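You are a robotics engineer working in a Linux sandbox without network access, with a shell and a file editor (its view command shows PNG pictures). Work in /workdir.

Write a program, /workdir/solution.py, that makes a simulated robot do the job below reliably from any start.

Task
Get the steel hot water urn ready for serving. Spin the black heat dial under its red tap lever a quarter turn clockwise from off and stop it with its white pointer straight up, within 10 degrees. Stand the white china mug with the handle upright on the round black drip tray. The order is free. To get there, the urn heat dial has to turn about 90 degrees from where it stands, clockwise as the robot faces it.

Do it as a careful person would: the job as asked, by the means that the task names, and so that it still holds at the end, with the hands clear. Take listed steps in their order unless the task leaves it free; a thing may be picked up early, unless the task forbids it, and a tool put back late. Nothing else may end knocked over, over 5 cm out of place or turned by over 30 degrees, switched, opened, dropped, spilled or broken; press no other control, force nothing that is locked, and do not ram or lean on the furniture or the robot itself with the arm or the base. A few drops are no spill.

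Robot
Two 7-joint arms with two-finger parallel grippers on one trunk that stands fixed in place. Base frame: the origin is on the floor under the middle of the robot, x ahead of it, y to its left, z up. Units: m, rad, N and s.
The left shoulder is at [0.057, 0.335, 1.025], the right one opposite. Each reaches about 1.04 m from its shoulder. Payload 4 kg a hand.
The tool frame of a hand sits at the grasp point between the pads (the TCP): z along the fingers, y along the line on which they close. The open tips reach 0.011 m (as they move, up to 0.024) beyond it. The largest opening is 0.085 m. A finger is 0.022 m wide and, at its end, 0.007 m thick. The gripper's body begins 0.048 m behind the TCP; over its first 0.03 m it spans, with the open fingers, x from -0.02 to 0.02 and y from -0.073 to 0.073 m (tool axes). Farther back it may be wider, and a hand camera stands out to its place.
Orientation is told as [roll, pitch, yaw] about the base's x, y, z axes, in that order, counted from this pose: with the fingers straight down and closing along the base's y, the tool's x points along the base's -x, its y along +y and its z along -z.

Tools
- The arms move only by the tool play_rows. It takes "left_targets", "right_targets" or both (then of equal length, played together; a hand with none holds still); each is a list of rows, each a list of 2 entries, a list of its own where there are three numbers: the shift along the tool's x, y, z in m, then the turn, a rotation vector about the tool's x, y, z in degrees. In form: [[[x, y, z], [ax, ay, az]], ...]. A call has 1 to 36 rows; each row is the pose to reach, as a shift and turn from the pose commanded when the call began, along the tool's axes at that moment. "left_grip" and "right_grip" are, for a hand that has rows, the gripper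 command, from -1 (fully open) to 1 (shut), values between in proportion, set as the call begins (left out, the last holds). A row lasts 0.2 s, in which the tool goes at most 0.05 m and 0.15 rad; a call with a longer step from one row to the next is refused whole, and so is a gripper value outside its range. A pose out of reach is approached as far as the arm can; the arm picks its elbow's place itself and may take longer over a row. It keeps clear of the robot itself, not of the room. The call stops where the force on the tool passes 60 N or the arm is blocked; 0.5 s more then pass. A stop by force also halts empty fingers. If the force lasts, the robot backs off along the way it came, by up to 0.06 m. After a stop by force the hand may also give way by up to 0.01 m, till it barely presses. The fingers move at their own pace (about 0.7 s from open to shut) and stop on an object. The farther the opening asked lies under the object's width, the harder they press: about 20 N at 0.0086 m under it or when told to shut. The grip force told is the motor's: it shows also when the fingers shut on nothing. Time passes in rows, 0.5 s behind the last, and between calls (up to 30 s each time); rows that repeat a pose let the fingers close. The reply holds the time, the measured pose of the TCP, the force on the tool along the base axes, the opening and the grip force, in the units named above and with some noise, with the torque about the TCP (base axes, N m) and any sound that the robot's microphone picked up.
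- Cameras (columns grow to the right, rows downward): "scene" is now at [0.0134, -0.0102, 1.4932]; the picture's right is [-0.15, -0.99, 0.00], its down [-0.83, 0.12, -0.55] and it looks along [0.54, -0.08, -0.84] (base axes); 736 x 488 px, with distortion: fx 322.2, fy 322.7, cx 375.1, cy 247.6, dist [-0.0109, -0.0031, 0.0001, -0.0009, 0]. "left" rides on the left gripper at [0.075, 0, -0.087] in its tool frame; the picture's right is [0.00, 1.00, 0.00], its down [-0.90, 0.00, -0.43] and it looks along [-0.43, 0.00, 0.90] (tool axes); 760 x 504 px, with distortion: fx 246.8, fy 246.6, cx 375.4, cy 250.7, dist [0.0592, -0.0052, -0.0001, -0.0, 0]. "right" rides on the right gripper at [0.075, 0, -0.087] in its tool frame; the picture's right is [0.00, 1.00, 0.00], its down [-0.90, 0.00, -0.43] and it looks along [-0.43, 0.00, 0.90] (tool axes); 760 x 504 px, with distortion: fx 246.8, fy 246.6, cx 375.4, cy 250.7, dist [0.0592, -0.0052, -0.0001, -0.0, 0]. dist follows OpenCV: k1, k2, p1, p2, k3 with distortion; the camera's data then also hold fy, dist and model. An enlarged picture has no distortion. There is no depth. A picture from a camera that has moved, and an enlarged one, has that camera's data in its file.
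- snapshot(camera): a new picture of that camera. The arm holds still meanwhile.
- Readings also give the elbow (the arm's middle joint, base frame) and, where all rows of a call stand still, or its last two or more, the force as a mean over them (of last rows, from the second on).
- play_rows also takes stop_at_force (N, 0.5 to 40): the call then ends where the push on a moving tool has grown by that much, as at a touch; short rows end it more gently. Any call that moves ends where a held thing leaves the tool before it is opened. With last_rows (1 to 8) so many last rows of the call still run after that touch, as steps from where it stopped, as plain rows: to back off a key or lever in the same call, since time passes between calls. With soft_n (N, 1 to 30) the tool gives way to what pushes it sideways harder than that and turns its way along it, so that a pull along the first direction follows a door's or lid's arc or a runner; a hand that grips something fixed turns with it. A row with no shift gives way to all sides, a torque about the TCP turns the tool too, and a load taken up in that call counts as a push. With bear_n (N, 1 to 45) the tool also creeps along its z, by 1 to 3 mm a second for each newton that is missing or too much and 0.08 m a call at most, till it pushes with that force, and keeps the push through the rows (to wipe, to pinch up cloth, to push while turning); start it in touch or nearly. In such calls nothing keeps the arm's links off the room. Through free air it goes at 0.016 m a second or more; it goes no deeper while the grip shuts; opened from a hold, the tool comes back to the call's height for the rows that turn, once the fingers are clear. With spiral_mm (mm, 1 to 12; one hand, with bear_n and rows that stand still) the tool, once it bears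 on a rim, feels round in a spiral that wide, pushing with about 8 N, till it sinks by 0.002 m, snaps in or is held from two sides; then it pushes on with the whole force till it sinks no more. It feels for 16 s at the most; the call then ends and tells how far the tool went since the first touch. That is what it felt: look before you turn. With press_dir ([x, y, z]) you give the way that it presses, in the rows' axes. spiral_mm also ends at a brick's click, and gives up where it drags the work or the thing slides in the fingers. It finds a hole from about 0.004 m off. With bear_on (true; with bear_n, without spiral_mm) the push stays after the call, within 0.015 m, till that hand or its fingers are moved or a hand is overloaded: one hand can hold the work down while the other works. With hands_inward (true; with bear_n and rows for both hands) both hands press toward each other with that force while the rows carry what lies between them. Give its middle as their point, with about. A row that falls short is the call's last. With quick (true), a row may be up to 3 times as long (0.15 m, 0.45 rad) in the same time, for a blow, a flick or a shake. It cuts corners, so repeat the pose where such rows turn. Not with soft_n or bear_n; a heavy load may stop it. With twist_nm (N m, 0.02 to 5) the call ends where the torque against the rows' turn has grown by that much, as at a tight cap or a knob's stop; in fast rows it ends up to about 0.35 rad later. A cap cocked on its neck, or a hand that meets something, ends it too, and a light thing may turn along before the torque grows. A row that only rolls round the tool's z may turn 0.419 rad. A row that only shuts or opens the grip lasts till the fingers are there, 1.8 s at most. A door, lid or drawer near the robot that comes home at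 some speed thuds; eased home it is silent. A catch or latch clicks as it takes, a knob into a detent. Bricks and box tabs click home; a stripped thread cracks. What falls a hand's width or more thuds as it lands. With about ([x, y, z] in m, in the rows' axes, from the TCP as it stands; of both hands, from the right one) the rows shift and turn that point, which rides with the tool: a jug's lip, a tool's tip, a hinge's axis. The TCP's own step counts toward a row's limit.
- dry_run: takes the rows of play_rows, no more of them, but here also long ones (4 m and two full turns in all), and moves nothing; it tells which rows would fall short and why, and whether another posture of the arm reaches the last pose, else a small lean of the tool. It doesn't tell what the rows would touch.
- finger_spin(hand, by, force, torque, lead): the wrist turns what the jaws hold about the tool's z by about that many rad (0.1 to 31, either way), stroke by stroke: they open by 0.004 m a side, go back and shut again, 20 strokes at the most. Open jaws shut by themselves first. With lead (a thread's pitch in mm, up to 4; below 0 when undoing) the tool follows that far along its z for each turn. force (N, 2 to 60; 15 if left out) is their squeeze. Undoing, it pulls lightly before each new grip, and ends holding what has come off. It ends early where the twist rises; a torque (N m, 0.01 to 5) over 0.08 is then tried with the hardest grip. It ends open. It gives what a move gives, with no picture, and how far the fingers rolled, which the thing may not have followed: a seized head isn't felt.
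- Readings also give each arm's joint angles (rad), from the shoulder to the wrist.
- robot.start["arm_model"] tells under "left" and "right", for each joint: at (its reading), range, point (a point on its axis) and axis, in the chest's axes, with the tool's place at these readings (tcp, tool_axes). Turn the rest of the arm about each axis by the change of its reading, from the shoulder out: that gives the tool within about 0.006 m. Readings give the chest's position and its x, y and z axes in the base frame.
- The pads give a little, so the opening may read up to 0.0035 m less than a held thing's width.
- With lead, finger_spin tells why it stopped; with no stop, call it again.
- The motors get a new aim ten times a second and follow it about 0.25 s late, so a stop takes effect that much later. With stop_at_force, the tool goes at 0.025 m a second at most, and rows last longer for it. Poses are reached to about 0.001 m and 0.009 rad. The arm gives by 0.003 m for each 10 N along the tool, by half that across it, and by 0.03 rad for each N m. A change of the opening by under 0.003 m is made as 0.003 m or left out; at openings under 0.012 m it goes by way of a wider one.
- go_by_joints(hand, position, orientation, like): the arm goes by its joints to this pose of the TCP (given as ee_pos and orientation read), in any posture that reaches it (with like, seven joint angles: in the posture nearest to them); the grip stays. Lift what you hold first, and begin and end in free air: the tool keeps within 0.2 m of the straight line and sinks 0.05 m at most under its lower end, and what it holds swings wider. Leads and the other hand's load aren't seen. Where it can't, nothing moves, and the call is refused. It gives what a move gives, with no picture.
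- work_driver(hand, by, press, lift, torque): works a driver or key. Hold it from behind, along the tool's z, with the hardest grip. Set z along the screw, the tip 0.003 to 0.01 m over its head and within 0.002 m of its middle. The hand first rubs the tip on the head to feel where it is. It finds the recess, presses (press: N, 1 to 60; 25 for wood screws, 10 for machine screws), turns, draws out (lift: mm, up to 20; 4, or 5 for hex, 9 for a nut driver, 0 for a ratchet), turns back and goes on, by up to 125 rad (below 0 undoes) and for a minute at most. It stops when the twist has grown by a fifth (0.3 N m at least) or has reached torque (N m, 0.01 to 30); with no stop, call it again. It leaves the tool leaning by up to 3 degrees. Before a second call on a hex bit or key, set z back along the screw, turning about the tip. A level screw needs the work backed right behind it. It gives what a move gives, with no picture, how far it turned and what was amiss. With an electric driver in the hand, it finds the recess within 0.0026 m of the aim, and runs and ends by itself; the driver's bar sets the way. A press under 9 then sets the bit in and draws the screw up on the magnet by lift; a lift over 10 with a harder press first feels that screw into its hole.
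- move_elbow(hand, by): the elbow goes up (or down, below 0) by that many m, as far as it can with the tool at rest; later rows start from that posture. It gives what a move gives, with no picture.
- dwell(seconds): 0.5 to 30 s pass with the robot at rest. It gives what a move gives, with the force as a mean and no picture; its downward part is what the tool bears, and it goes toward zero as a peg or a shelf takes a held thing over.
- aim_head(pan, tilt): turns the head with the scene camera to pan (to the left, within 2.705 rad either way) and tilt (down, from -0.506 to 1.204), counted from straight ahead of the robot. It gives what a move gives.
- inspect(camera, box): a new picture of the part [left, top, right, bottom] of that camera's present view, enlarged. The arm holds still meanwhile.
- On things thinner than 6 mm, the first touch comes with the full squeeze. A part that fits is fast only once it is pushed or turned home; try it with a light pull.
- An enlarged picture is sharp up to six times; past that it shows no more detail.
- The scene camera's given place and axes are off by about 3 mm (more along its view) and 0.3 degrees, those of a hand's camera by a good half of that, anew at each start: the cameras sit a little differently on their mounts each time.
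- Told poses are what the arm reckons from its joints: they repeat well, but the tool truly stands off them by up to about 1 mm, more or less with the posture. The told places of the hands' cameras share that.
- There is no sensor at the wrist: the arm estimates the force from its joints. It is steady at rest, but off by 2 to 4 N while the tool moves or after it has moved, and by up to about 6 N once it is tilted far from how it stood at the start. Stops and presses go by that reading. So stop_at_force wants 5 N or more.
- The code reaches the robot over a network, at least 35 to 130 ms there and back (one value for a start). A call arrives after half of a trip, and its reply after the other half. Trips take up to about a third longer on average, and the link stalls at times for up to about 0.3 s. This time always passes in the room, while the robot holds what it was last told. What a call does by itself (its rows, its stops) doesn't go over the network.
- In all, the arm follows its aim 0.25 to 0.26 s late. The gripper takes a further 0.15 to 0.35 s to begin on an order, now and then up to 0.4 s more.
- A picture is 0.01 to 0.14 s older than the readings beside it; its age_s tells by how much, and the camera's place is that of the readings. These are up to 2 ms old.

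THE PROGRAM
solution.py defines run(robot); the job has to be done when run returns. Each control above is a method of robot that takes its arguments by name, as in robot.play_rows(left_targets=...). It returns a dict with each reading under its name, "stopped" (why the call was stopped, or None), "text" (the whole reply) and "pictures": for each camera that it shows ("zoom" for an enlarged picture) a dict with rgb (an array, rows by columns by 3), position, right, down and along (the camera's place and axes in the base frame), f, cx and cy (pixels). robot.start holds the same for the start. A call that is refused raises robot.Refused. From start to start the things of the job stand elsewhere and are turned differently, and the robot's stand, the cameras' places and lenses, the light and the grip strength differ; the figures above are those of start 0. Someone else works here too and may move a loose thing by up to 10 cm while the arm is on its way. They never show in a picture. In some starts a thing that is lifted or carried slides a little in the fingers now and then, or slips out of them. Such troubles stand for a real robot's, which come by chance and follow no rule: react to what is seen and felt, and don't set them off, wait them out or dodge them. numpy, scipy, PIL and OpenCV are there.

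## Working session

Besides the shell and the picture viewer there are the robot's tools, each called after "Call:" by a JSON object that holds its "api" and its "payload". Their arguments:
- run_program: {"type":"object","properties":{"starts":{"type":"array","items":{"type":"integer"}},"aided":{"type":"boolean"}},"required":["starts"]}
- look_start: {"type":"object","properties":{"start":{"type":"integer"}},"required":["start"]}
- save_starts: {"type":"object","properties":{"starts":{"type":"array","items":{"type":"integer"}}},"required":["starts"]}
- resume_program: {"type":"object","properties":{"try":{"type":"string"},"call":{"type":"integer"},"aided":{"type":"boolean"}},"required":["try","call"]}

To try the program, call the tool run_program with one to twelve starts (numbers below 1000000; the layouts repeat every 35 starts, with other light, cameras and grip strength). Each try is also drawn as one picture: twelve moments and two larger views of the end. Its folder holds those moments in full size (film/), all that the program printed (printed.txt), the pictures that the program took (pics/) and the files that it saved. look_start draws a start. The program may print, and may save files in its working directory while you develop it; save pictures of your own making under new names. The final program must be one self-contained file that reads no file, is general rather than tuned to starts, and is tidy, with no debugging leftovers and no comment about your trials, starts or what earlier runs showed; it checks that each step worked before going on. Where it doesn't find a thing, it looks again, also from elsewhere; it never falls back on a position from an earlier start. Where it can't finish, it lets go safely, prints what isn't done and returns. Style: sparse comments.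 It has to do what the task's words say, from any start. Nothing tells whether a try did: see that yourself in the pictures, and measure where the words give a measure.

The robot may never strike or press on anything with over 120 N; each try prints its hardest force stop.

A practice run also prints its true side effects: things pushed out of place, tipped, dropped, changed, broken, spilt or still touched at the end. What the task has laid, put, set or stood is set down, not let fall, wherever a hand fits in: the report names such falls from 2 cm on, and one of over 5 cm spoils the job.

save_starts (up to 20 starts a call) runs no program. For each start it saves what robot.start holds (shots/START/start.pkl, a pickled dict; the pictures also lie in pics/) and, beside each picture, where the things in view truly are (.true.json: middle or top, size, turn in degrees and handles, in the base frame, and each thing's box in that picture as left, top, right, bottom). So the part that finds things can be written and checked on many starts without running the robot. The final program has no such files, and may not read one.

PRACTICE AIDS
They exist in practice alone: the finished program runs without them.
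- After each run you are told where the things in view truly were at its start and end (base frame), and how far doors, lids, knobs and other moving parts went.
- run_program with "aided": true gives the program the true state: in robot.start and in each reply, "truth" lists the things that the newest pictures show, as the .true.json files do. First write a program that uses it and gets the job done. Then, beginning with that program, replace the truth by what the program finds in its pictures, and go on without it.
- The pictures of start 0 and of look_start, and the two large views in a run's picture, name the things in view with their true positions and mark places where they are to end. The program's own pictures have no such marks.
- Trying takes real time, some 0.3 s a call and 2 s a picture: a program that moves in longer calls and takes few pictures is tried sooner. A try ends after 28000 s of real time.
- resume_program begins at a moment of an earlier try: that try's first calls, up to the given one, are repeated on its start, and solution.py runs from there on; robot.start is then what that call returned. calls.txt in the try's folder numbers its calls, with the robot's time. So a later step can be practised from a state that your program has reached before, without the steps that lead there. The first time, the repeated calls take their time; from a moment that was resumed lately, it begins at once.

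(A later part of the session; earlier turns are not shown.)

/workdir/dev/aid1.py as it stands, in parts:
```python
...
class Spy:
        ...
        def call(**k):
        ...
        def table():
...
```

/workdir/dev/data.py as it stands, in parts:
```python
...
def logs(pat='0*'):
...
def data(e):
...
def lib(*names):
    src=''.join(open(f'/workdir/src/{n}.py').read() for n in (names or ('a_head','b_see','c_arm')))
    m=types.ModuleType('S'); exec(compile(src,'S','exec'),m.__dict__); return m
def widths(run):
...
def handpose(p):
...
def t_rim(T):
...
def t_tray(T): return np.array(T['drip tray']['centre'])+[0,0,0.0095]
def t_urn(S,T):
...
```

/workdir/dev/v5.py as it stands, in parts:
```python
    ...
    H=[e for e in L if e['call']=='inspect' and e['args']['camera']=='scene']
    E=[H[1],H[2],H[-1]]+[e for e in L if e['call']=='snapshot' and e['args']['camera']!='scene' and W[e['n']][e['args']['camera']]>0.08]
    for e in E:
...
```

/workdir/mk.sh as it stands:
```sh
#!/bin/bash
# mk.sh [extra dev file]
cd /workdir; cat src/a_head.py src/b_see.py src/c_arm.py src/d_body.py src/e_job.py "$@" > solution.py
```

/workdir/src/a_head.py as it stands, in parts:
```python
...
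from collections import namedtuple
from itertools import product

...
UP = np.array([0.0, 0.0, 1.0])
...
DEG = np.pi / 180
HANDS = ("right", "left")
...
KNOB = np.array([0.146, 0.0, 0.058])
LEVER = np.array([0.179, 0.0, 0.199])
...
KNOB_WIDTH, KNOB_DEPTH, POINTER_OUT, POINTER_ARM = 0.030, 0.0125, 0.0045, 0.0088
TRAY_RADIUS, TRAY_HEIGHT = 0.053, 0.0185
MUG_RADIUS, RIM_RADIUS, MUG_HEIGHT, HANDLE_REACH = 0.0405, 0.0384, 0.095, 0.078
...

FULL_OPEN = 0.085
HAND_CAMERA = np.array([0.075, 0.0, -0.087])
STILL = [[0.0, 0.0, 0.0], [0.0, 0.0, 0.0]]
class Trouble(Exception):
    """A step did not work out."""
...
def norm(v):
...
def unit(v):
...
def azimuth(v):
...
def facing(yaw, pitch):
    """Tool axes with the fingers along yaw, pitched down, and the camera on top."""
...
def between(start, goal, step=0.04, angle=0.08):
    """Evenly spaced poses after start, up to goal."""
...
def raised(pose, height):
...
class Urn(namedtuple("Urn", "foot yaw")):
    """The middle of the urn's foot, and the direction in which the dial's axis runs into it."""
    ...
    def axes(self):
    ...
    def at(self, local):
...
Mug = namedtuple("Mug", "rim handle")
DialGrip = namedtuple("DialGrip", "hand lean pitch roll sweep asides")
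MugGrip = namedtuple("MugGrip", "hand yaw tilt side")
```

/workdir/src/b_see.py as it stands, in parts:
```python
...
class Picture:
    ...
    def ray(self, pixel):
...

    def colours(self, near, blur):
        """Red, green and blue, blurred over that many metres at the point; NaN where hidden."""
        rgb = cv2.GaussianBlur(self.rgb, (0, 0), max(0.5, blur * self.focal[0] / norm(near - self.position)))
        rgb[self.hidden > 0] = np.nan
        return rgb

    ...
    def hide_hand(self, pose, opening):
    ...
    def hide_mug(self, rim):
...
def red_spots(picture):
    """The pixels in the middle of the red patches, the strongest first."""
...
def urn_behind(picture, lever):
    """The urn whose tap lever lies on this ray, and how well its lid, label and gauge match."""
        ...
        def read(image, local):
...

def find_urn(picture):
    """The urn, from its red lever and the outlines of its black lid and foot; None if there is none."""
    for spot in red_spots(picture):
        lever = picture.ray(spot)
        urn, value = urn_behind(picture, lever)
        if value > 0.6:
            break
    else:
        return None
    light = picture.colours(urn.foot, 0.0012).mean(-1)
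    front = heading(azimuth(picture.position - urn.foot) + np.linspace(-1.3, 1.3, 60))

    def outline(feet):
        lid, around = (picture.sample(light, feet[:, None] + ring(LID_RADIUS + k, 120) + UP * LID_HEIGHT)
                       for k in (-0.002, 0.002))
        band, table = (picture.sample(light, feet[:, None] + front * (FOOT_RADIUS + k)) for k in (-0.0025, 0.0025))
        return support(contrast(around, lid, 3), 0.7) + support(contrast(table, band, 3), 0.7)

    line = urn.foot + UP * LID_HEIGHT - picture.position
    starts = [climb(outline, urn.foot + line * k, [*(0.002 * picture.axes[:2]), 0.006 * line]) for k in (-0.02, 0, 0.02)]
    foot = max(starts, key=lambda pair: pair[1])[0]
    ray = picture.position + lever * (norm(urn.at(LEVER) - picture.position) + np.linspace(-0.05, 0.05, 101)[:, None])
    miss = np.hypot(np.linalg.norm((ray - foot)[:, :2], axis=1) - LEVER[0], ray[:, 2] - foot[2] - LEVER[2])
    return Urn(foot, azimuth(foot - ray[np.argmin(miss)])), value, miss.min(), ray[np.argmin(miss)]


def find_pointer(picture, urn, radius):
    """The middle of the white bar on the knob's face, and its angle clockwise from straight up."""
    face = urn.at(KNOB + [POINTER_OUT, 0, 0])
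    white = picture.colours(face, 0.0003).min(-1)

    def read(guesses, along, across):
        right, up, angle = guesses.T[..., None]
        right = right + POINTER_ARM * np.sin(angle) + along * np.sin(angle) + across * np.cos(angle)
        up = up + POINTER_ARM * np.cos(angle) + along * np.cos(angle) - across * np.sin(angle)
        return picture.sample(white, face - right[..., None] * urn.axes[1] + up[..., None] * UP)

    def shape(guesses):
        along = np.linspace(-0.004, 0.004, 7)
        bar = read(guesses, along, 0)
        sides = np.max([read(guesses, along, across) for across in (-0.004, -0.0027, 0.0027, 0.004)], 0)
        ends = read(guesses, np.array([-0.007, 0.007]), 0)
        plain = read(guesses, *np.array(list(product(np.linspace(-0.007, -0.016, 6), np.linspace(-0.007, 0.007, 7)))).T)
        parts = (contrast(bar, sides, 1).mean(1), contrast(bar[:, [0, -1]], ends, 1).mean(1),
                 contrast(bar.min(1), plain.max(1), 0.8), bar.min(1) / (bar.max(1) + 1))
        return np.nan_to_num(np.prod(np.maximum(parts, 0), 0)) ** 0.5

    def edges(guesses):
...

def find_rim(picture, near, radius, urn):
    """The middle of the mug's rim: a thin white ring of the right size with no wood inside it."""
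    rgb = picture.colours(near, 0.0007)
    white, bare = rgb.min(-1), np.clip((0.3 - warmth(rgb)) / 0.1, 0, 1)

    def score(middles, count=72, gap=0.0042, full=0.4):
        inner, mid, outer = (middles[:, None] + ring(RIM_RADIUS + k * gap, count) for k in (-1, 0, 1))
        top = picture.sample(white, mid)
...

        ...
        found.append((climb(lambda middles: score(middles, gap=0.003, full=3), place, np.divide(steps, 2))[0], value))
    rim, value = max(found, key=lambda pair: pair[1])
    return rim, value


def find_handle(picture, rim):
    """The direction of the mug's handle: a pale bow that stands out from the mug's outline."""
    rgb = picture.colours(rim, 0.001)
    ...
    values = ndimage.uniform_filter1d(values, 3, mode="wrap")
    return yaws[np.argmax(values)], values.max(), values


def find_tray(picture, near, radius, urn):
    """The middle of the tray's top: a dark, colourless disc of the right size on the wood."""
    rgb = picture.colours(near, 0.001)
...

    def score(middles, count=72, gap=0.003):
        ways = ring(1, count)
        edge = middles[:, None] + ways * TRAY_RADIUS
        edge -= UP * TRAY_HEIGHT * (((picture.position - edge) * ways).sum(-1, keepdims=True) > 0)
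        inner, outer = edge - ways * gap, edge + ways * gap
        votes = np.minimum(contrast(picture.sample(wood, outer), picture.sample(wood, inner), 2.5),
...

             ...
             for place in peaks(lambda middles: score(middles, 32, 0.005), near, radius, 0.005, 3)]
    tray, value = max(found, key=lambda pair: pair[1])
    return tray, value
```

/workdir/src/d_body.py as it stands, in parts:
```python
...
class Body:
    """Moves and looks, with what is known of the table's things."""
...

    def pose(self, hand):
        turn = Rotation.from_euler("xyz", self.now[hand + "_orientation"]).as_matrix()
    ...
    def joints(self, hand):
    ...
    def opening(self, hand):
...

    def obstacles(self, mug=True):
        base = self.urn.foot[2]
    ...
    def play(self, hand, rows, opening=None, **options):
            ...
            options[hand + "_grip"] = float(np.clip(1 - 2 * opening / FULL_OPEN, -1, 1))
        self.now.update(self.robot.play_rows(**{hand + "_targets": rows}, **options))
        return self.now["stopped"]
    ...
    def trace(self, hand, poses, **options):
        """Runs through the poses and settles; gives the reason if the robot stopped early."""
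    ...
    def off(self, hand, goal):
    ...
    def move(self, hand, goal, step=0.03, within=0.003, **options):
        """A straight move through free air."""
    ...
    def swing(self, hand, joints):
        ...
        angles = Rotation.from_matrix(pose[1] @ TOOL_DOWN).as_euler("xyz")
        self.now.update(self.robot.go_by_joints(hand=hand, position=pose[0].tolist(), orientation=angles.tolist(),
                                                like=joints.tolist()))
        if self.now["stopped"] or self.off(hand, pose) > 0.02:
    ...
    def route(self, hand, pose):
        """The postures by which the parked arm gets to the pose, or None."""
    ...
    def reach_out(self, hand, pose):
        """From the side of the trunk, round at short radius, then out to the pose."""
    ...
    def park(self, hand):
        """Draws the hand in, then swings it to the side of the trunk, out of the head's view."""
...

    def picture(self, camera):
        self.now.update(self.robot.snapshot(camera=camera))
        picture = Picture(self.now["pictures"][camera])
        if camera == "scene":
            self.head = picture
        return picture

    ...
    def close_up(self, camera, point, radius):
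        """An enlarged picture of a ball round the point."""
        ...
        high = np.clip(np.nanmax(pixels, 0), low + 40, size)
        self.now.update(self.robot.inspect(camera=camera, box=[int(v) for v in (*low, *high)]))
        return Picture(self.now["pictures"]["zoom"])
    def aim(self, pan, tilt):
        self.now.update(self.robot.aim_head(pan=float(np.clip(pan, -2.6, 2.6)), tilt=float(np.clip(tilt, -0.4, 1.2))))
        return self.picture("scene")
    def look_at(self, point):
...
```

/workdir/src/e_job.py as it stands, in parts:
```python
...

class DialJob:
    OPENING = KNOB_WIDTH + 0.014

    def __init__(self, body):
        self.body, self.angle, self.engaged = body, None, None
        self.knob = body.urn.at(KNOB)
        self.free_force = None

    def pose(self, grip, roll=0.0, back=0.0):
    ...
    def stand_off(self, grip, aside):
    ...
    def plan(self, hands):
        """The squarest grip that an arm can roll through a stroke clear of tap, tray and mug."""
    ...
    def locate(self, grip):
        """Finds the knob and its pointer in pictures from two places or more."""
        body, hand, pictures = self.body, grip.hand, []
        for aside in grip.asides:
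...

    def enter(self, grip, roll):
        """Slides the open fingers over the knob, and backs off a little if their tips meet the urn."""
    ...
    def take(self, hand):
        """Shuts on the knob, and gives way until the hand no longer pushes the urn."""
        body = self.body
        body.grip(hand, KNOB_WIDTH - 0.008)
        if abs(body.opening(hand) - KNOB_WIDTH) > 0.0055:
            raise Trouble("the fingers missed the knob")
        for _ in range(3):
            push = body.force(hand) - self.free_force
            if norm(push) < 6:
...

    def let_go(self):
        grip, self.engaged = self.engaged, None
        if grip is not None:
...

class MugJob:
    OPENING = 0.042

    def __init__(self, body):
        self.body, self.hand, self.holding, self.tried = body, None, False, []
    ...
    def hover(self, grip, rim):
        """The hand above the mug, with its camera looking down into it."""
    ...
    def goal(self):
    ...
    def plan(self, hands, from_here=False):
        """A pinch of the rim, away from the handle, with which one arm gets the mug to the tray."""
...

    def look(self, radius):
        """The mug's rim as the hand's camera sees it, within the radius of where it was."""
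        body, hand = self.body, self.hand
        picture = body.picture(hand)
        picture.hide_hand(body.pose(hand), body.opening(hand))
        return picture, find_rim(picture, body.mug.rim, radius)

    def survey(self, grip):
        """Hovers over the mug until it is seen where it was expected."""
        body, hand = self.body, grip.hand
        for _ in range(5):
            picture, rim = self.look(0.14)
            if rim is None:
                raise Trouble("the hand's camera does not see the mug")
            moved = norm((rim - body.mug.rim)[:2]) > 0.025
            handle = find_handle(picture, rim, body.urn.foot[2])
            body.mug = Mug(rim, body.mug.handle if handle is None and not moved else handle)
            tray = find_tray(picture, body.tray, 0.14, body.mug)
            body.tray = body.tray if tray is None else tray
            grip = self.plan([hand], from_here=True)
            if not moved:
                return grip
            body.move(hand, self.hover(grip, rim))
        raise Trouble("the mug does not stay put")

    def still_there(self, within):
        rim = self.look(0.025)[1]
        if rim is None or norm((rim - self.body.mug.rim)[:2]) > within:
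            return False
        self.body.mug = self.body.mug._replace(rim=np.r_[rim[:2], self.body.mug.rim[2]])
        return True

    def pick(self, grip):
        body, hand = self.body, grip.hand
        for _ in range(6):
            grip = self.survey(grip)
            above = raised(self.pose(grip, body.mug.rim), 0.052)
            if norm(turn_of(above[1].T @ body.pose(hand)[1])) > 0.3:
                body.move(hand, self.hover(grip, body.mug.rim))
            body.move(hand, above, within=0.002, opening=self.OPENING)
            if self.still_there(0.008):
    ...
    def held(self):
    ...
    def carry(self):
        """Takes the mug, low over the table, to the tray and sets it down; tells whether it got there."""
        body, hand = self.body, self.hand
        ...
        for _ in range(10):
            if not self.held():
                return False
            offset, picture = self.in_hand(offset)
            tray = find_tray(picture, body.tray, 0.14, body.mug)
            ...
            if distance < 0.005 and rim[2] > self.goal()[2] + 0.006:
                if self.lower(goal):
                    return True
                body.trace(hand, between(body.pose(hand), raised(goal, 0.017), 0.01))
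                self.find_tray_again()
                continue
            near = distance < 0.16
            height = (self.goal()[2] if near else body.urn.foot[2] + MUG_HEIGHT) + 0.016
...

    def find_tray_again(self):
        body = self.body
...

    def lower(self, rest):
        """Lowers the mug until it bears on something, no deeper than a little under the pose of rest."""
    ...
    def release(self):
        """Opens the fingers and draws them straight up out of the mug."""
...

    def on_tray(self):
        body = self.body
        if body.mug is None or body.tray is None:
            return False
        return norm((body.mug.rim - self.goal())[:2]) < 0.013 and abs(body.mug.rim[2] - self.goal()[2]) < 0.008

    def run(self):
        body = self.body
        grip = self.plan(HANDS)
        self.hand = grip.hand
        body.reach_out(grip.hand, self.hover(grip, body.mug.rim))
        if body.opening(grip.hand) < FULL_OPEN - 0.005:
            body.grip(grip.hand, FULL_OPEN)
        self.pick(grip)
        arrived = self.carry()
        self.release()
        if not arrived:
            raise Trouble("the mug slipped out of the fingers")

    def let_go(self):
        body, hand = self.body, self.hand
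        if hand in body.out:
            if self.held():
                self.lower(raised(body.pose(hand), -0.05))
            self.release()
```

View /workdir/start0/pics/000_scene.png

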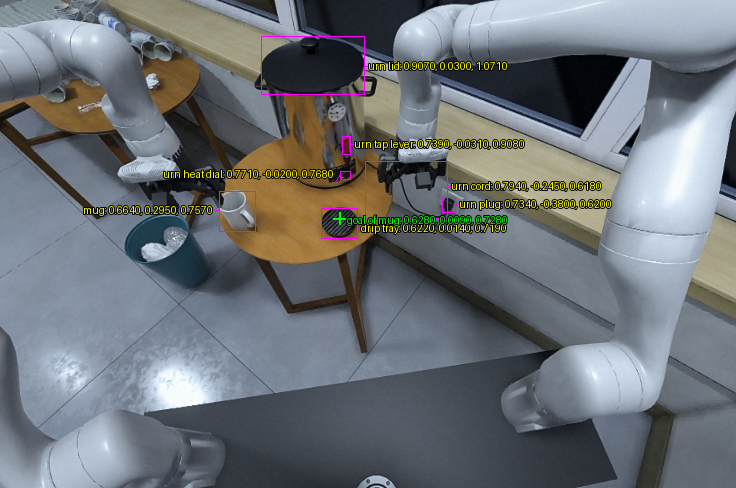

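```bash
cd /workdir && cp -r src src_debug && python3 - <<'EOF'
import re
p='src/b_see.py'; s=open(p).read()

old=s[s.index('def find_urn(picture):'):s.index('    light = picture.colours(urn.foot, 0.0012)')]
s=s.replace(old,'''def fitted_urn(picture, urn, lever):
    """The urn fitted to the outlines of its black lid and foot; None if its lever then misses the ray."""
''')
s=s.replace('''    return Urn(foot, azimuth(foot - ray[np.argmin(miss)])), value, miss.min(), ray[np.argmin(miss)]
''','''    return Urn(foot, azimuth(foot - ray[np.argmin(miss)])) if miss.min() < 0.012 else None


def find_urn(picture):
    for spot in red_spots(picture):
        lever = picture.ray(spot)
        urn, value = urn_behind(picture, lever)
        urn = fitted_urn(picture, urn, lever) if value > 0.6 else None
        if urn is not None:
            return urn
    return None


def pointing(urn, angle):
    return POINTER_ARM * (UP * np.cos(angle) - urn.axes[1] * np.sin(angle))
''')
s=s.replace('''def find_pointer(picture, urn, radius):
    """The middle of the white bar on the knob's face, and its angle clockwise from straight up."""
    face = urn.at(KNOB + [POINTER_OUT, 0, 0])
''','''def find_pointer(picture, urn, knob, radius, least):
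    """The white bar on the face of a knob that is within the radius of the given place, or None."""
    face = knob + urn.axes[0] * POINTER_OUT
''')
old=s[s.index('    right, up, angle = guess\n'):s.index('def find_rim(')]
s=s.replace(old,'''    right, up, angle = guess
    middle = face + pointing(urn, angle) - right * urn.axes[1] + up * UP
    return Pointer(picture.position, unit(middle - picture.position), angle) if shape(guess[None])[0] > least else None


def knob_from(first, second, urn):
    """The middle of the knob, from its pointer as seen from two places; None if they disagree."""
    lengths = np.linalg.lstsq(np.column_stack([first.ray, -second.ray]), second.eye - first.eye, rcond=None)[0]
    ends = first.eye + first.ray * lengths[0], second.eye + second.ray * lengths[1]
    knob = np.mean(ends, 0) - pointing(urn, (first.angle + second.angle) / 2) - urn.axes[0] * POINTER_OUT
    agree = norm(ends[0] - ends[1]) < 0.003 and abs(first.angle - second.angle) < 8 * DEG
    return knob if agree and norm(knob - urn.at(KNOB)) < 0.04 else None


''')
s=s.replace('''def find_rim(picture, near, radius, urn):
    """The middle of the mug's rim: a thin white ring of the right size with no wood inside it."""''','''def find_rim(picture, urn, near, radius, least):
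    """The middle of the mug's rim, a thin white ring of the right size with no wood inside it, or None."""''')
s=s.replace('''    rim, value = max(found, key=lambda pair: pair[1])
    return rim, value''','''    rim, value = max(found, key=lambda pair: pair[1])
    return rim if value > least else None''')
s=s.replace('''    """The direction of the mug's handle: a pale bow that stands out from the mug's outline."""''','''    """The direction of the mug's handle, a pale bow that stands out from the mug's outline, or None."""''')
s=s.replace('''    return yaws[np.argmax(values)], values.max(), values''','''    return yaws[np.argmax(values)] if values.max() > 0.28 else None''')
s=s.replace('''def find_tray(picture, near, radius, urn):
    """The middle of the tray's top: a dark, colourless disc of the right size on the wood."""''','''def find_tray(picture, urn, near, radius, least):
    """The middle of the tray's top, a dark and colourless disc of the right size on the wood, or None."""''')
s=s.replace('''    tray, value = max(found, key=lambda pair: pair[1])
    return tray, value''','''    tray, value = max(found, key=lambda pair: pair[1])
    return tray if value > least else None
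''')
s=s.replace('''    def colours(self, near, blur):''','''    def at_level(self, point, level):
        """The point at that height which shows in the same pixel."""
        line = point - self.position
        return self.position + line * (level - self.position[2]) / line[2]

    def colours(self, near, blur):''')
open(p,'w').write(s)

p='src/a_head.py'; s=open(p).read()
s=s.replace('''DialGrip = namedtuple(''','''# Where the dial's pointer was seen from, along which ray, and its angle clockwise from straight up.
Pointer = namedtuple("Pointer", "eye ray angle")
DialGrip = namedtuple(''')
s=s.replace('from itertools import product','from itertools import product')
open(p,'w').write(s)
EOF
cat > dev/v6.py <<'EOF'
from data import *
import time
S=lib()
src=open('/workdir/src/b_see.py').read()
D=types.ModuleType('D'); exec(''.join(open(f'/workdir/src_debug/{n}.py').read() for n in('a_head','b_see','c_arm')),D.__dict__)
mm=lambda v:str(np.round(v*1000).astype(int)).replace('  ',' ')
for n,L in logs('010*'):
    W=widths(n); U=t_urn(S,L[0]['truth']); out=[]
    H=[e for e in L if e['call']=='inspect' and e['args']['camera']=='scene']
    for e in (H[1],H[-2]):
        p=S.Picture(data(e)); T=t_rim(e['truth']); tt=t_tray(e['truth'])
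        r=S.find_rim(p,U,U.foot+S.UP*0.095,0.5,0.75); p.hide_mug(r)
        y=S.find_tray(p,U,U.foot+S.UP*0.0185,0.5,0.35)
        out.append('R%s T%s'%(mm((p.at_level(r,T[2])-T)[:2]),mm((y-tt)[:2])))
    for e in L:
        if e['call']=='snapshot' and e['args']['camera']!='scene':
            d=data(e); p=S.Picture(d); w=W[e['n']][e['args']['camera']]; p.hide_hand(handpose(d),w)
            T=t_rim(e['truth']); r=S.find_rim(p,U,T,0.03,0.55); p.hide_mug(r); tt=t_tray(e['truth'])
            y,v=D.find_tray(p,tt+[0.02,0.01,0],0.14,U)
            out.append('%d %s'%(w*1000,'%s %.2f'%(mm((y-tt)[:2]),v) if v>0.3 else '-'))
    print(n[9:],' | '.join(out))
EOF
cd dev && time python3 v6.py
```

```text
10 R[-2 -2] T[-1 -1] | R[-1 -1] T[ 5 -1] | 85 [0 1] 0.73 | 42 [0 2] 0.75 | 42 [3 4] 0.71 | 7 [3 4] 0.72 | 7 [2 3] 0.77 | 7 [2 0] 0.86
13 R[-7 -3] T[-6 -1] | R[-6 -1] T[ 0 -2] | 85 [0 4] 0.71 | 42 [0 5] 0.73 | 42 [3 8] 0.61 | 7 [3 8] 0.62 | 7 [1 4] 0.85 | 7 [1 0] 0.79
17 R[-3 8] T[-3 7] | R[-4 7] T[3 7] | 85 [ 1 -1] 0.76 | 42 [1 0] 0.82 | 85 [ 2 -1] 0.77 | 85 [1 0] 0.67 | 42 [-1 0] 0.67 | 42 [2 1] 0.72 | 7 [2 1] 0.71 | 7 [ 2 -2] 0.70
2 R[-6 7] T[-5 8] | R[-6 7] T[0 8] | 85 [2 1] 0.73 | 42 [1 1] 0.74 | 42 [1 1] 0.72 | 7 [2 1] 0.72 | 6 [0 3] 0.83 | 6 [3 0] 0.65
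22 R[-9 5] T[-11  6] | R[-11  5] T[-5 6] | 84 [ 0 -7] 0.46 | 42 [-1 -1] 0.74 | 42 [-1 0] 0.77 | 6 [-1 0] 0.79 | 6 [3 2] 0.80 | 6 [ 3 -1] 0.73
26 R[-4 -1] T[-4 0] | R[-5 -1] T[-1 0] | 85 [-1 -1] 0.75 | 41 [0 1] 0.71 | 41 [-1 0] 0.71 | 7 [0 0] 0.74 | 7 [3 2] 0.78 | 7 [3 2] 0.68
29 R[-2 -1] T[0 1] | R[-2 0] T[ 5 -2] | 85 [ 1 -2] 0.72 | 42 [ 0 -2] 0.72 | 42 [-2 1] 0.61 | 7 [-2 1] 0.60 | 7 [-1 2] 0.74 | 6 [ 3 -1] 0.80
3 R[-8 4] T[-6 5] | R[-8 4] T[-1 4] | 85 [-2 3] 0.72 | 42 [1 5] 0.69 | 42 [3 5] 0.62 | 7 [2 6] 0.62 | 7 [1 4] 0.81 | 7 [2 1] 0.87Traceback (most recent call last):
  File "/workdir/dev/v6.py", line 18, in <module>
    T=t_rim(e['truth']); r=S.find_rim(p,U,T,0.03,0.55); p.hide_mug(r); tt=t_tray(e['truth'])
                                                        ~~~~~~~~~~^^^
  File "S", line 171, in hide_mug
TypeError: unsupported operand type(s) for +: 'NoneType' and 'float'

real	0m27.597s
user	0m25.901s
sys	0m1.572s
```

```bash
cd /workdir/dev && python3 - <<'EOF'
s=open('v6.py').read()
s=s.replace("r=S.find_rim(p,U,T,0.03,0.55); p.hide_mug(r); tt=t_tray(e['truth'])","r=S.find_rim(p,U,T,0.03,0.55); tt=t_tray(e['truth'])\n            if r is None: out.append('NORIM call %d seen %s'%(e['n'],'mug' in e['seen'])); cv2.imwrite('../pics/norim.png',d['rgb'][...,::-1]); continue\n            p.hide_mug(r)")
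s=s.replace("logs('010*')","[x for x in logs('010*') if x[0][9:] in ('33','36','5','8')]")
open('v6.py','w').write(s)
EOF
time python3 v6.py; grep -n "def find_\|def fitted\|def knob_from\|def at_level" ../src/b_see.py
```

```text
33 R[ 5 -1] T[ 4 -1] | R[ 3 -2] T[ 8 -1] | 85 [-1 -4] 0.72 | NORIM call 48 seen True | 85 [ 0 -3] 0.72 | 85 [-2 -3] 0.74 | 42 [-3 -3] 0.58 | 42 [3 1] 0.39 | 7 [4 0] 0.41 | 6 [-2 -2] 0.78 | 6 [ 1 -3] 0.86
36 R[-4 4] T[-3 0] | R[-2 2] T[-1 -2] | 85 [ 1 -4] 0.72 | 42 [-2 -2] 0.74 | 42 [-3 -2] 0.72 | 8 [-3 -2] 0.70 | 8 [-2 0] 0.82 | 8 [-1 -3] 0.43
5 R[3 4] T[6 4] | R[3 5] T[10 3] | 85 [3 6] 0.72 | 42 [2 6] 0.75 | 42 [4 9] 0.66 | 6 [4 8] 0.66 | 6 [1 4] 0.85 | 6 [4 2] 0.83
8 R[8 0] T[ 8 -2] | R[ 7 -2] T[11 -3] | 85 [-2 -1] 0.52 | 42 [-3 4] 0.72 | 42 [-2 7] 0.71 | 7 [-4 5] 0.73 | 7 [1 6] 0.79 | 7 [-1 4] 0.51
27:    def at_level(self, point, level):
142:def fitted_urn(picture, urn, lever):
161:def find_urn(picture):
175:def find_pointer(picture, urn, knob, radius, least):
213:def knob_from(first, second, urn):
222:def find_rim(picture, urn, near, radius, least):
242:def find_handle(picture, rim):
258:def find_tray(picture, urn, near, radius, least):
real	0m14.242s
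user	0m12.838s
sys	0m1.148s
```

View /workdir/pics/norim.png

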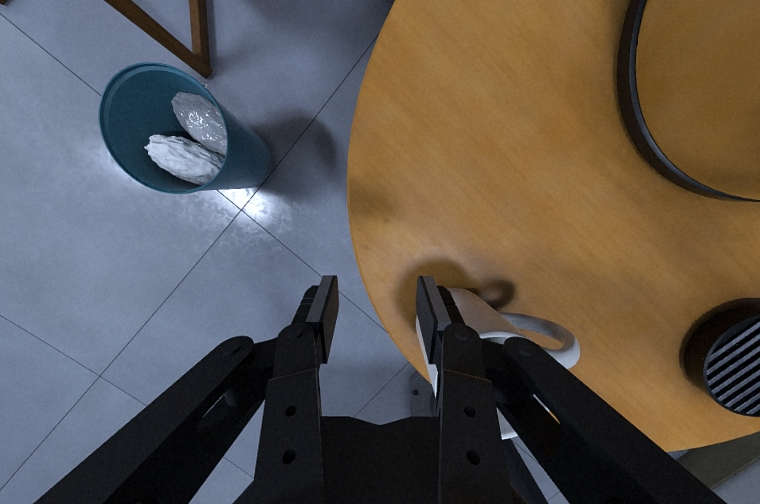

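```bash
cd /workdir && python3 - <<'EOF'
p='src/b_see.py'; s=open(p).read()
old=s[s.index("        edge = middles[:, None] + ways * TRAY_RADIUS\n"):s.index("        inner, outer = edge - ways * gap")]
new='''        line = picture.position - middles[:, None] - ways * TRAY_RADIUS
        foot_shows = (line * ways).sum(-1) * TRAY_HEIGHT > line[..., 2] * (TRAY_RADIUS - TRAY_FOOT)
        edge = middles[:, None] + np.where(foot_shows[..., None], ways * TRAY_FOOT - UP * TRAY_HEIGHT, ways * TRAY_RADIUS)
'''
s=s.replace(old,new); open(p,'w').write(s)
p='src/a_head.py'; s=open(p).read()
s=s.replace("TRAY_RADIUS, TRAY_HEIGHT = 0.053, 0.0185","TRAY_RADIUS, TRAY_FOOT, TRAY_HEIGHT = 0.053, 0.049, 0.0185"); open(p,'w').write(s)
EOF
cd dev && cat > v7.py <<'EOF'
from data import *
m=types.ModuleType('S'); src=''.join(open(f'/workdir/src/{n}.py').read() for n in('a_head','b_see','c_arm')).replace("return tray if value > least else None","return tray,value")
exec(src,m.__dict__); S=m
C=[]
for n,L in logs('010*'):
    W=widths(n); U=t_urn(S,L[0]['truth'])
    H=[e for e in L if e['call']=='inspect' and e['args']['camera']=='scene']
    for k,e in (('free',H[1]),('under',H[-2])):
        p=S.Picture(data(e)); T=t_rim(e['truth']); tt=t_tray(e['truth'])
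        r=S.find_rim(p,U,T,0.03,0.75); p.hide_mug(r); C.append((k,p,U,tt,p.at_level(r,T[2])-T))
    E=[e for e in L if e['call']=='snapshot' and e['args']['camera']!='scene']
    for k,e in (('hover',E[0]),('near',E[-2]),('over',E[-1])):
        d=data(e); p=S.Picture(d); p.hide_hand(handpose(d),W[e['n']][e['args']['camera']]); T=t_rim(e['truth'])
        r=S.find_rim(p,U,T,0.03,0.55); p.hide_mug(r); C.append((k,p,U,t_tray(e['truth']),np.zeros(3)))
for R,F in ((0.053,0.053),(0.053,0.049),(0.053,0.047),(0.0525,0.048),(0.052,0.05),(0.054,0.048)):
    S.TRAY_RADIUS,S.TRAY_FOOT=R,F; O={}
    for k,p,U,tt,b in C:
        y,v=S.find_tray(p,U,tt,0.02,0); e=(y-tt-b)*1000; w=S.unit((tt-p.position)*S.FLAT)
        O.setdefault(k,[]).append((e@w,np.hypot(*e[:2]),v))
    print(R,F,' | '.join('%s bias %.1f max %.1f v %.2f/%.2f'%(k,np.mean(np.array(v)[:,0]),np.max(np.array(v)[:,1]),np.min(np.array(v)[:,2]),np.mean(np.array(v)[:,2])) for k,v in O.items()))
EOF
time python3 v7.py
```

```text
0.053 0.053 free bias 0.6 max 3.7 v 0.70/0.72 | under bias 5.5 max 7.1 v 0.47/0.65 | hover bias 0.2 max 7.3 v 0.46/0.69 | near bias -2.1 max 5.9 v 0.71/0.79 | over bias -1.6 max 4.0 v 0.43/0.73
0.053 0.049 free bias -0.0 max 2.8 v 0.79/0.82 | under bias 0.7 max 3.0 v 0.43/0.67 | hover bias -2.1 max 9.8 v 0.48/0.71 | near bias -3.5 max 7.8 v 0.59/0.76 | over bias -1.8 max 3.8 v 0.43/0.73
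0.053 0.047 free bias -1.6 max 4.4 v 0.80/0.83 | under bias -1.6 max 4.4 v 0.43/0.67 | hover bias -3.5 max 7.9 v 0.51/0.70 | near bias -3.5 max 7.8 v 0.61/0.77 | over bias -1.8 max 3.8 v 0.43/0.73
0.0525 0.048 free bias -0.5 max 3.3 v 0.79/0.82 | under bias -0.7 max 3.5 v 0.44/0.66 | hover bias -2.1 max 7.5 v 0.48/0.69 | near bias -2.5 max 8.3 v 0.52/0.71 | over bias -2.4 max 4.3 v 0.42/0.73
0.052 0.05 free bias 1.3 max 3.7 v 0.78/0.81 | under bias 1.9 max 4.1 v 0.43/0.65 | hover bias -0.7 max 7.0 v 0.43/0.69 | near bias -2.3 max 7.7 v 0.54/0.69 | over bias -2.9 max 4.6 v 0.42/0.73
0.054 0.048 free bias -1.1 max 3.6 v 0.82/0.85 | under bias -0.6 max 4.3 v 0.45/0.69 | hover bias -3.4 max 8.5 v 0.50/0.75 | near bias -3.7 max 6.6 v 0.71/0.83 | over bias -0.9 max 3.8 v 0.42/0.73
real	0m12.294s
user	0m11.983s
sys	0m0.427s
```

```bash
cd /workdir && python3 - <<'EOF'
p='src/a_head.py'; s=open(p).read()
s=s.replace("= 0.053, 0.049, 0.0185","= 0.0535, 0.049, 0.0185"); open(p,'w').write(s)

p='src/d_body.py'; s=open(p).read()
s=s.replace('''    def pose(self, hand):''','''    def call(self, tool, **arguments):
        try:
            self.now.update(getattr(self.robot, tool)(**arguments))
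        except self.robot.Refused as refusal:
            raise Trouble(f"{tool} was refused: {refusal}") from None

    def pose(self, hand):''')
s=s.replace('''        self.now.update(self.robot.play_rows(**{hand + "_targets": rows}, **options))''','''        self.call("play_rows", **{hand + "_targets": rows}, **options)''')
s=s.replace('''        self.now.update(self.robot.go_by_joints(hand=hand, position=pose[0].tolist(), orientation=angles.tolist(),
                                                like=joints.tolist()))''','''        self.call("go_by_joints", hand=hand, position=pose[0].tolist(), orientation=angles.tolist(), like=joints.tolist())''')
s=s.replace('''        self.now.update(self.robot.snapshot(camera=camera))
        picture = Picture(self.now["pictures"][camera])
        if camera == "scene":
            self.head = picture
''','''        self.call("snapshot", camera=camera)
        picture = Picture(self.now["pictures"][camera])
        if camera == "scene":
            self.head = picture
        else:
            picture.hide_hand(self.pose(camera), self.opening(camera))
''')
s=s.replace('''        self.now.update(self.robot.inspect(camera=camera, box=[int(v) for v in (*low, *high)]))''','''        self.call("inspect", camera=camera, box=[int(v) for v in (*low, *high)])''')
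s=s.replace('''        self.now.update(self.robot.aim_head(pan=float(np.clip(pan, -2.6, 2.6)), tilt=float(np.clip(tilt, -0.4, 1.2))))''','''        self.call("aim_head", pan=float(np.clip(pan, -2.6, 2.6)), tilt=float(np.clip(tilt, -0.4, 1.2)))''')
s=s.replace('''    def obstacles(self, mug=True):''','''    def standing(self, picture, rim):
        """The rim, moved along its ray to the height of a mug on the tray, or else on the table."""
        high, low = (picture.at_level(rim, self.urn.foot[2] + MUG_HEIGHT + base) for base in (TRAY_HEIGHT, 0))
        return high if self.tray is not None and norm((high - self.tray)[:2]) < TRAY_RADIUS else low

    def obstacles(self, mug=True):''')
s+='''
# ---------------------------------------------------------------- looking over the table

def locate_urn(body):
    """Looks round for the urn. A place refined from close by is kept unless the urn has moved."""
    urn = find_urn(body.picture("scene"))
    for tilt, pan in product((0.8, 0.4), (0, -0.6, 0.6, -1.2, 1.2, -1.9, 1.9)):
        urn = urn or find_urn(body.aim(pan, tilt))
    if urn is None:
        raise Trouble("the urn is nowhere to be seen")
    urn = find_urn(body.look_at(urn.at(LEVER))) or urn
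    if body.urn is None or norm(urn.foot - body.urn.foot) > 0.03:
        body.urn = urn


def note_things(body, picture, least_rim, least_tray):
    """Notes the mug and the tray, where the picture shows them; tells whether both are known now."""
    urn = body.urn
    rim = find_rim(picture, urn, urn.foot + UP * MUG_HEIGHT, 0.55, least_rim) if body.mug is None else None
    if rim is not None:
        picture.hide_mug(rim)
    elif body.mug is not None:
        picture.hide_mug(body.mug.rim)
    if body.tray is None:
        body.tray = find_tray(picture, urn, urn.foot + UP * TRAY_HEIGHT, 0.55, least_tray)
    if rim is not None:
        body.mug = Mug(body.standing(picture, rim), find_handle(picture, rim))
    return body.mug is not None and body.tray is not None


def locate_things(body):
    """Looks for the mug and the tray round the urn: with the head, then from above with the hands."""
    body.mug = body.tray = None
    for out, left in ((0.15, 0.15), (0.15, -0.15), (0.35, 0), (0, 0.35), (0, -0.35)):
        place = body.urn.at([out, left, 0.03])
        body.look_at(place)
        if note_things(body, body.close_up("scene", place, 0.33), HEAD_RIM, HEAD_TRAY):
            picture = body.close_up("scene", body.mug.rim - UP * 0.04, 0.13)
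            rim = find_rim(picture, body.urn, body.mug.rim, 0.02, HEAD_RIM)
            if rim is not None:
                picture.hide_mug(rim)
                body.mug = Mug(body.standing(picture, rim), find_handle(picture, rim))
            return
    for (out, left), hand in product(((0.22, 0.28), (0.22, -0.28), (0.35, 0)), HANDS):
        place = body.urn.at([out, left, 0.3])
        view = place, facing(azimuth(place - body.arms[hand].shoulder), 55 * DEG)
        if body.route(hand, view):
            body.reach_out(hand, view)
            known = note_things(body, body.picture(hand), HAND_RIM, HAND_TRAY)
            body.park(hand)
            if known:
                return


def survey(body):
    for hand in HANDS:
        body.park(hand)
    locate_urn(body)
    locate_things(body)

'''
open(p,'w').write(s)

p='src/a_head.py'; s=open(p).read()
s=s.replace('''FULL_OPEN = 0.085
''','''# How well a shape has to match in a picture of the head's camera, and of a hand's.
HEAD_RIM, HEAD_TRAY, HAND_RIM, HAND_TRAY = 0.75, 0.35, 0.55, 0.55

FULL_OPEN = 0.085
''')
open(p,'w').write(s)

p='src/e_job.py'; s=open(p).read()
old=s[s.index('        body, hand, pictures = self.body, grip.hand, []'):s.index('    def enter(self')]
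s=s.replace(old,'''        body, hand, earlier = self.body, grip.hand, []
        for aside in grip.asides:
            view = self.stand_off(grip, aside)
            if body.off(hand, view) > 0.01:
                body.move(hand, view)
            pointer = find_pointer(body.close_up(hand, self.knob, 0.06), body.urn, self.knob, 0.025, 0.85)
            if pointer is None:
                continue
            for other in earlier:
                knob = knob_from(other, pointer, body.urn)
                if knob is not None:
                    self.knob, self.angle = knob, (other.angle + pointer.angle) / 2
                    body.urn = body.urn._replace(foot=body.urn.foot + knob - body.urn.at(KNOB))
                    return
            earlier.append(pointer)
        raise Trouble("the dial's pointer is not to be seen")

    def read(self, hand):
        """The pointer's angle, clockwise from straight up, or None if it is not seen."""
        pointer = find_pointer(self.body.close_up(hand, self.knob, 0.035), self.body.urn, self.knob, 0.007, 0.6)
        self.angle = None if pointer is None else pointer.angle
        return self.angle

''')
s=s.replace('''class DialJob:
    OPENING = KNOB_WIDTH + 0.014

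    def __init__(self, body):
        self.body, self.angle, self.engaged = body, None, None
        self.knob = body.urn.at(KNOB)
        self.free_force = None
''','''class DialJob:
    GOAL = "the heat dial's pointer stands straight up"
    OPENING = KNOB_WIDTH + 0.014

    def __init__(self, body):
        self.body, self.done = body, False
        self.knob = self.angle = self.engaged = self.free_force = None
''')
s=s.replace('''        body = self.body
        grip = self.plan(HANDS)
        hand = grip.hand
        body.reach_out(hand, self.stand_off(grip, grip.asides[0]))''','''        body = self.body
        survey(body)
        self.knob = body.urn.at(KNOB)
        grip = self.plan(HANDS)
        hand = grip.hand
        body.reach_out(hand, self.stand_off(grip, grip.asides[0]))''')
s=s.replace('''        self.body, self.done = body, False
        self.knob''','''        self.body = body
        self.knob''')
s=s.replace('''class MugJob:
    OPENING = 0.042
''','''class MugJob:
    GOAL = "the mug stands on the drip tray"
    OPENING = 0.042
''')
old=s[s.index('    def look(self, radius):'):s.index('    def pick(self, grip):')]
s=s.replace(old,'''    def look(self, radius):
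        """A picture from the hand, and the mug's rim in it if that is within the radius of where it was."""
        body = self.body
        picture = body.picture(self.hand)
        rim = find_rim(picture, body.urn, body.mug.rim, radius, HAND_RIM)
        picture.hide_mug(body.mug.rim if rim is None else rim)
        return picture, rim

    def sees_tray(self, picture):
        body = self.body
        tray = find_tray(picture, body.urn, body.tray, 0.14, HAND_TRAY)
        if tray is not None:
            body.tray = tray
        return tray is not None

    def check_tray(self):
        """Has the head look whether the tray was moved; tells whether it saw it."""
        body = self.body
        picture = body.close_up("scene", body.tray, 0.2)
        picture.hide_hand(body.pose(self.hand), body.opening(self.hand))
        picture.hide_mug(body.mug.rim)
        tray = find_tray(picture, body.urn, body.tray, 0.14, HEAD_TRAY)
        if tray is not None and norm(tray - body.tray) > 0.018:
            body.tray = tray
        return tray is not None

    def home_in(self, grip):
        """Hovers over the mug until it is seen where it was expected."""
        body, hand = self.body, grip.hand
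        for _ in range(5):
            picture, rim = self.look(0.14)
            if rim is None:
                raise Trouble("the hand's camera does not see the mug")
            handle, rim = find_handle(picture, rim), body.standing(picture, rim)
            moved = norm((rim - body.mug.rim)[:2]) > 0.025
            body.mug = Mug(rim, body.mug.handle if handle is None and not moved else handle)
            self.sees_tray(picture)
            grip = self.plan([hand], from_here=True)
            if not moved:
                return grip
            body.move(hand, self.hover(grip, rim))
        raise Trouble("the mug does not stay put")

    def still_there(self, within):
        body = self.body
        picture, rim = self.look(0.025)
        if rim is None or norm((rim - body.mug.rim)[:2]) > within:
            return False
        body.mug = body.mug._replace(rim=picture.at_level(rim, body.mug.rim[2]))
        return True

''')
s=s.replace("            grip = self.survey(grip)\n","            grip = self.home_in(grip)\n")
s=s.replace('''            tray = find_tray(picture, body.tray, 0.14, body.mug)
            body.tray = body.tray if tray is None else tray
            here, rim = body.pose(hand), body.mug.rim
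''','''            if not self.sees_tray(picture):
                self.check_tray()
            here, rim = body.pose(hand), body.mug.rim
''')
old=s[s.index('    def find_tray_again(self):'):s.index('    def lower(self, rest):')]
s=s.replace(old,'')
s=s.replace('''                body.trace(hand, between(body.pose(hand), raised(goal, 0.017), 0.01))
                self.find_tray_again()
                continue
''','''                body.trace(hand, between(body.pose(hand), raised(goal, 0.017), 0.01))
                continue
''')
old=s[s.index('    def on_tray(self):'):s.index('    def let_go(self):\n        body, hand = self.body, self.hand')]
s=s.replace(old,'''    def on_tray(self):
        """Looks the table over with the hands parked, and tells whether the mug stands on the tray."""
        body = self.body
        survey(body)
        if body.mug is None or body.tray is None:
            raise Trouble(f"the {'mug' if body.mug is None else 'tray'} is nowhere to be seen")
        return norm(body.mug.rim - self.goal()) < 0.014

    def run(self):
        body = self.body
        if self.on_tray():
            return
        grip = self.plan(HANDS)
        self.hand = grip.hand
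        body.reach_out(grip.hand, self.hover(grip, body.mug.rim))
        if body.opening(grip.hand) < FULL_OPEN - 0.005:
            body.grip(grip.hand, FULL_OPEN)
        self.pick(grip)
        self.carry()
        self.release()
        if not self.on_tray():
            raise Trouble("the mug did not end in the middle of the tray")

''')
s=s.replace('''        """Takes the mug, low over the table, to the tray and sets it down; tells whether it got there."""''','''        """Takes the mug, low over the table, to the tray and sets it down."""''')
s=s.replace('''            if not self.held():
                return False
            offset, picture''','''            if not self.held():
                raise Trouble("the mug slipped out of the fingers")
            offset, picture''')
s=s.replace('''                if self.lower(goal):
                    return True
''','''                if self.lower(goal):
                    return
''')
s+='''

# ---------------------------------------------------------------- the whole job

def see_through(job, attempts):
    """Runs the job, letting go and starting afresh after trouble; tells whether it got done."""
    for _ in range(attempts):
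        try:
            job.run()
            return True
        except Trouble as trouble:
            print(f"Trouble: {trouble}")
        try:
            job.let_go()
        except Trouble as trouble:
            print(f"Trouble in letting go: {trouble}")
    return False


def run(robot):
    body = Body(robot)
    for job, attempts in ((DialJob(body), 3), (MugJob(body), 5)):
        print(f"{'Done' if see_through(job, attempts) else 'NOT done'}: {job.GOAL}")
'''
open(p,'w').write(s)
EOF
sed -n '/def carry(self)/,/^def see_through/p' src/e_job.py
```

```text
    def carry(self):
        """Takes the mug, low over the table, to the tray and sets it down."""
        body, hand = self.body, self.hand
        position, axes = body.pose(hand)
        offset = axes.T @ (body.mug.rim - position)
        for _ in range(10):
            if not self.held():
                raise Trouble("the mug slipped out of the fingers")
            offset, picture = self.in_hand(offset)
            if not self.sees_tray(picture):
                self.check_tray()
            here, rim = body.pose(hand), body.mug.rim
            goal = self.landing(hand, body.joints(hand), here, offset, 0.2)
            if goal is None:
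                raise Trouble("the arm does not reach the tray with the mug")
            distance = norm((rim - body.tray)[:2])
            if distance < 0.005 and rim[2] > self.goal()[2] + 0.006:
                if self.lower(goal):
                    return
                body.trace(hand, between(body.pose(hand), raised(goal, 0.017), 0.01))
                continue
            near = distance < 0.16
            height = (self.goal()[2] if near else body.urn.foot[2] + MUG_HEIGHT) + 0.016
            lifted = raised(here, height - rim[2])
            way = self.carry_way(lifted, raised(goal, height - self.goal()[2]), offset)
            if not near:
                way = [pose for pose in way if norm((pose[0] + pose[1] @ offset - body.tray)[:2]) > 0.135]
            body.trace(hand, between(here, lifted, 0.006) + [lifted] + way)
        raise Trouble("the mug does not get to the tray")

    def lower(self, rest):
        """Lowers the mug until it bears on something, no deeper than a little under the pose of rest."""
        body, hand = self.body, self.hand
        for force in (5, 7, 10):
            if not body.feel(hand, raised(rest, -0.011), force, step=0.0018):
                return False
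            if not self.held() or body.pose(hand)[0][2] < rest[0][2] + 0.004:
                break
        return True

    def release(self):
        """Opens the fingers and draws them straight up out of the mug."""
        body, hand = self.body, self.hand
        if body.opening(hand) < self.OPENING - 0.005:
            body.grip(hand, self.OPENING)
        self.holding = False
        position, axes = body.pose(hand)
        lift = body.urn.foot[2] + TRAY_HEIGHT + MUG_HEIGHT + 0.06 - position[2]
        if lift > 0.005:
            body.move(hand, raised((position, axes), lift), step=0.015, within=0.006)

    def on_tray(self):
        """Looks the table over with the hands parked, and tells whether the mug stands on the tray."""
        body = self.body
        survey(body)
        if body.mug is None or body.tray is None:
            raise Trouble(f"the {'mug' if body.mug is None else 'tray'} is nowhere to be seen")
        return norm(body.mug.rim - self.goal()) < 0.014

    def run(self):
        body = self.body
        if self.on_tray():
            return
        grip = self.plan(HANDS)
        self.hand = grip.hand
        body.reach_out(grip.hand, self.hover(grip, body.mug.rim))
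        if body.opening(grip.hand) < FULL_OPEN - 0.005:
            body.grip(grip.hand, FULL_OPEN)
        self.pick(grip)
        self.carry()
        self.release()
        if not self.on_tray():
            raise Trouble("the mug did not end in the middle of the tray")

    def let_go(self):
        body, hand = self.body, self.hand
        if hand in body.out:
            if self.held():
                self.lower(raised(body.pose(hand), -0.05))
            self.release()



# ---------------------------------------------------------------- the whole job

def see_through(job, attempts):
```

```bash
cd /workdir && python3 - <<'EOF'
p='src/e_job.py'; s=open(p).read()
old=s[s.index('    def let_go(self):\n        grip, self.engaged'):s.index('    def run(self):\n        body = self.body\n        survey(body)')]
s=s.replace(old,'''    def let_go(self):
        body, grip = self.body, self.engaged
        if grip is not None:
            if body.opening(grip.hand) < self.OPENING - 0.005:
                body.grip(grip.hand, self.OPENING)
            position, axes = body.pose(grip.hand)
            body.move(grip.hand, (position - axes[:, 2] * 0.035, axes), step=0.015)
            self.engaged = None
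            body.move(grip.hand, self.stand_off(grip, grip.asides[-1]))

''')
old=s[s.index('    def sees_tray(self, picture):'):s.index('    def home_in(self')]
s=s.replace(old,'''    def track_tray(self, picture):
        """Follows the tray in the hand's picture; where that doesn't show it, the head looks if it was moved."""
        body = self.body
        tray = find_tray(picture, body.urn, body.tray, 0.14, HAND_TRAY)
        if tray is None:
            picture = body.close_up("scene", body.tray, 0.2)
            picture.hide_hand(body.pose(self.hand), body.opening(self.hand))
            picture.hide_mug(body.mug.rim)
            tray = find_tray(picture, body.urn, body.tray, 0.14, HAND_TRAY)
            if tray is None or norm(tray - body.tray) < 0.018:
                return
        body.tray = tray

''')
s=s.replace("            self.sees_tray(picture)\n","            self.track_tray(picture)\n")
s=s.replace("""            if not self.sees_tray(picture):
                self.check_tray()
""","            self.track_tray(picture)\n")
s=s[:s.index('\n\n\n# ---------------------------------------------------------------- the whole job')].rstrip('\n')+'''


# ---------------------------------------------------------------- the whole job

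def see_through(job):
    """Runs the job, letting go and starting afresh after trouble; tells whether it got done."""
    for _ in range(job.ATTEMPTS):
        try:
            job.run()
            return True
        except Trouble as trouble:
            print(f"Trouble: {trouble}")
        job.let_go()
        job.body.park_both()
    return False


def run(robot):
    body, done = Body(robot), []
    jobs = DialJob(body), MugJob(body)
    try:
        for job in jobs:
            if see_through(job):
                done.append(job)
    except Trouble as trouble:
        print(f"Stopping, since the hand does not get clear: {trouble}")
    for job in jobs:
        print(f"{'Done' if job in done else 'NOT done'}: {job.GOAL}")
'''
s=s.replace('''    OPENING = KNOB_WIDTH + 0.014
''','''    ATTEMPTS, OPENING = 3, KNOB_WIDTH + 0.014
''').replace('''    OPENING = 0.042
''','''    ATTEMPTS, OPENING = 5, 0.042
''')
open(p,'w').write(s)
p='src/d_body.py'; s=open(p).read()
s=s.replace('''    def picture(self, camera):''','''    def park_both(self):
        for hand in HANDS:
            self.park(hand)

    def picture(self, camera):''')
s=s.replace('''    for hand in HANDS:
        body.park(hand)
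    locate_urn''','''    body.park_both()
    locate_urn''')
open(p,'w').write(s)
EOF
cat > dev/spy.py <<'EOF'

# ---- practice logging
def tr(*a):
    with open('trace.txt','a') as f: print(*a,file=f)
def _r(v): return None if v is None else np.round(v,4).tolist()
_call=Body.call
def _spy(self,tool,**k):
    self.n=getattr(self,'n',0)+1
    state=('urn',_r(self.urn.foot) if self.urn else None,round(self.urn.yaw/DEG,1) if self.urn else None,'rim',_r(self.mug.rim) if self.mug else None,None if not self.mug or self.mug.handle is None else round(self.mug.handle/DEG),'tray',_r(self.tray))
    if state!=getattr(self,'state',None): tr('   ',*state); self.state=state
    _call(self,tool,**k); r=self.now
    if tool in('snapshot','inspect','aim_head'): tr(self.n,tool,k)
    else:
        h=k.get('hand') or ('left' if 'left_targets' in k else 'right')
        ex=[l[:150] for l in r['text'].split('\n') if not l.startswith(('clock','left_','right_','chest','head','left joints allow','right joints allow'))]
        tr(self.n,tool,h,r['clock'],len(k.get(h+'_targets',[])),r[h+'_ee_pos'],'F',r[h+'_ft_force'],'w',r[h+'_width'],r[h+'_finger_force'],ex)
Body.call=_spy
_read=DialJob.read
def _read2(self,hand):
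    a=_read(self,hand); tr('    angle',None if a is None else round(a/DEG,1),'knob',_r(self.knob)); return a
DialJob.read=_read2
EOF
./mk.sh dev/spy.py && python3 -m pyflakes solution.py 2>/dev/null; python3 -c "import solution" && wc -l solution.py
```

```text
1180 solution.py
```

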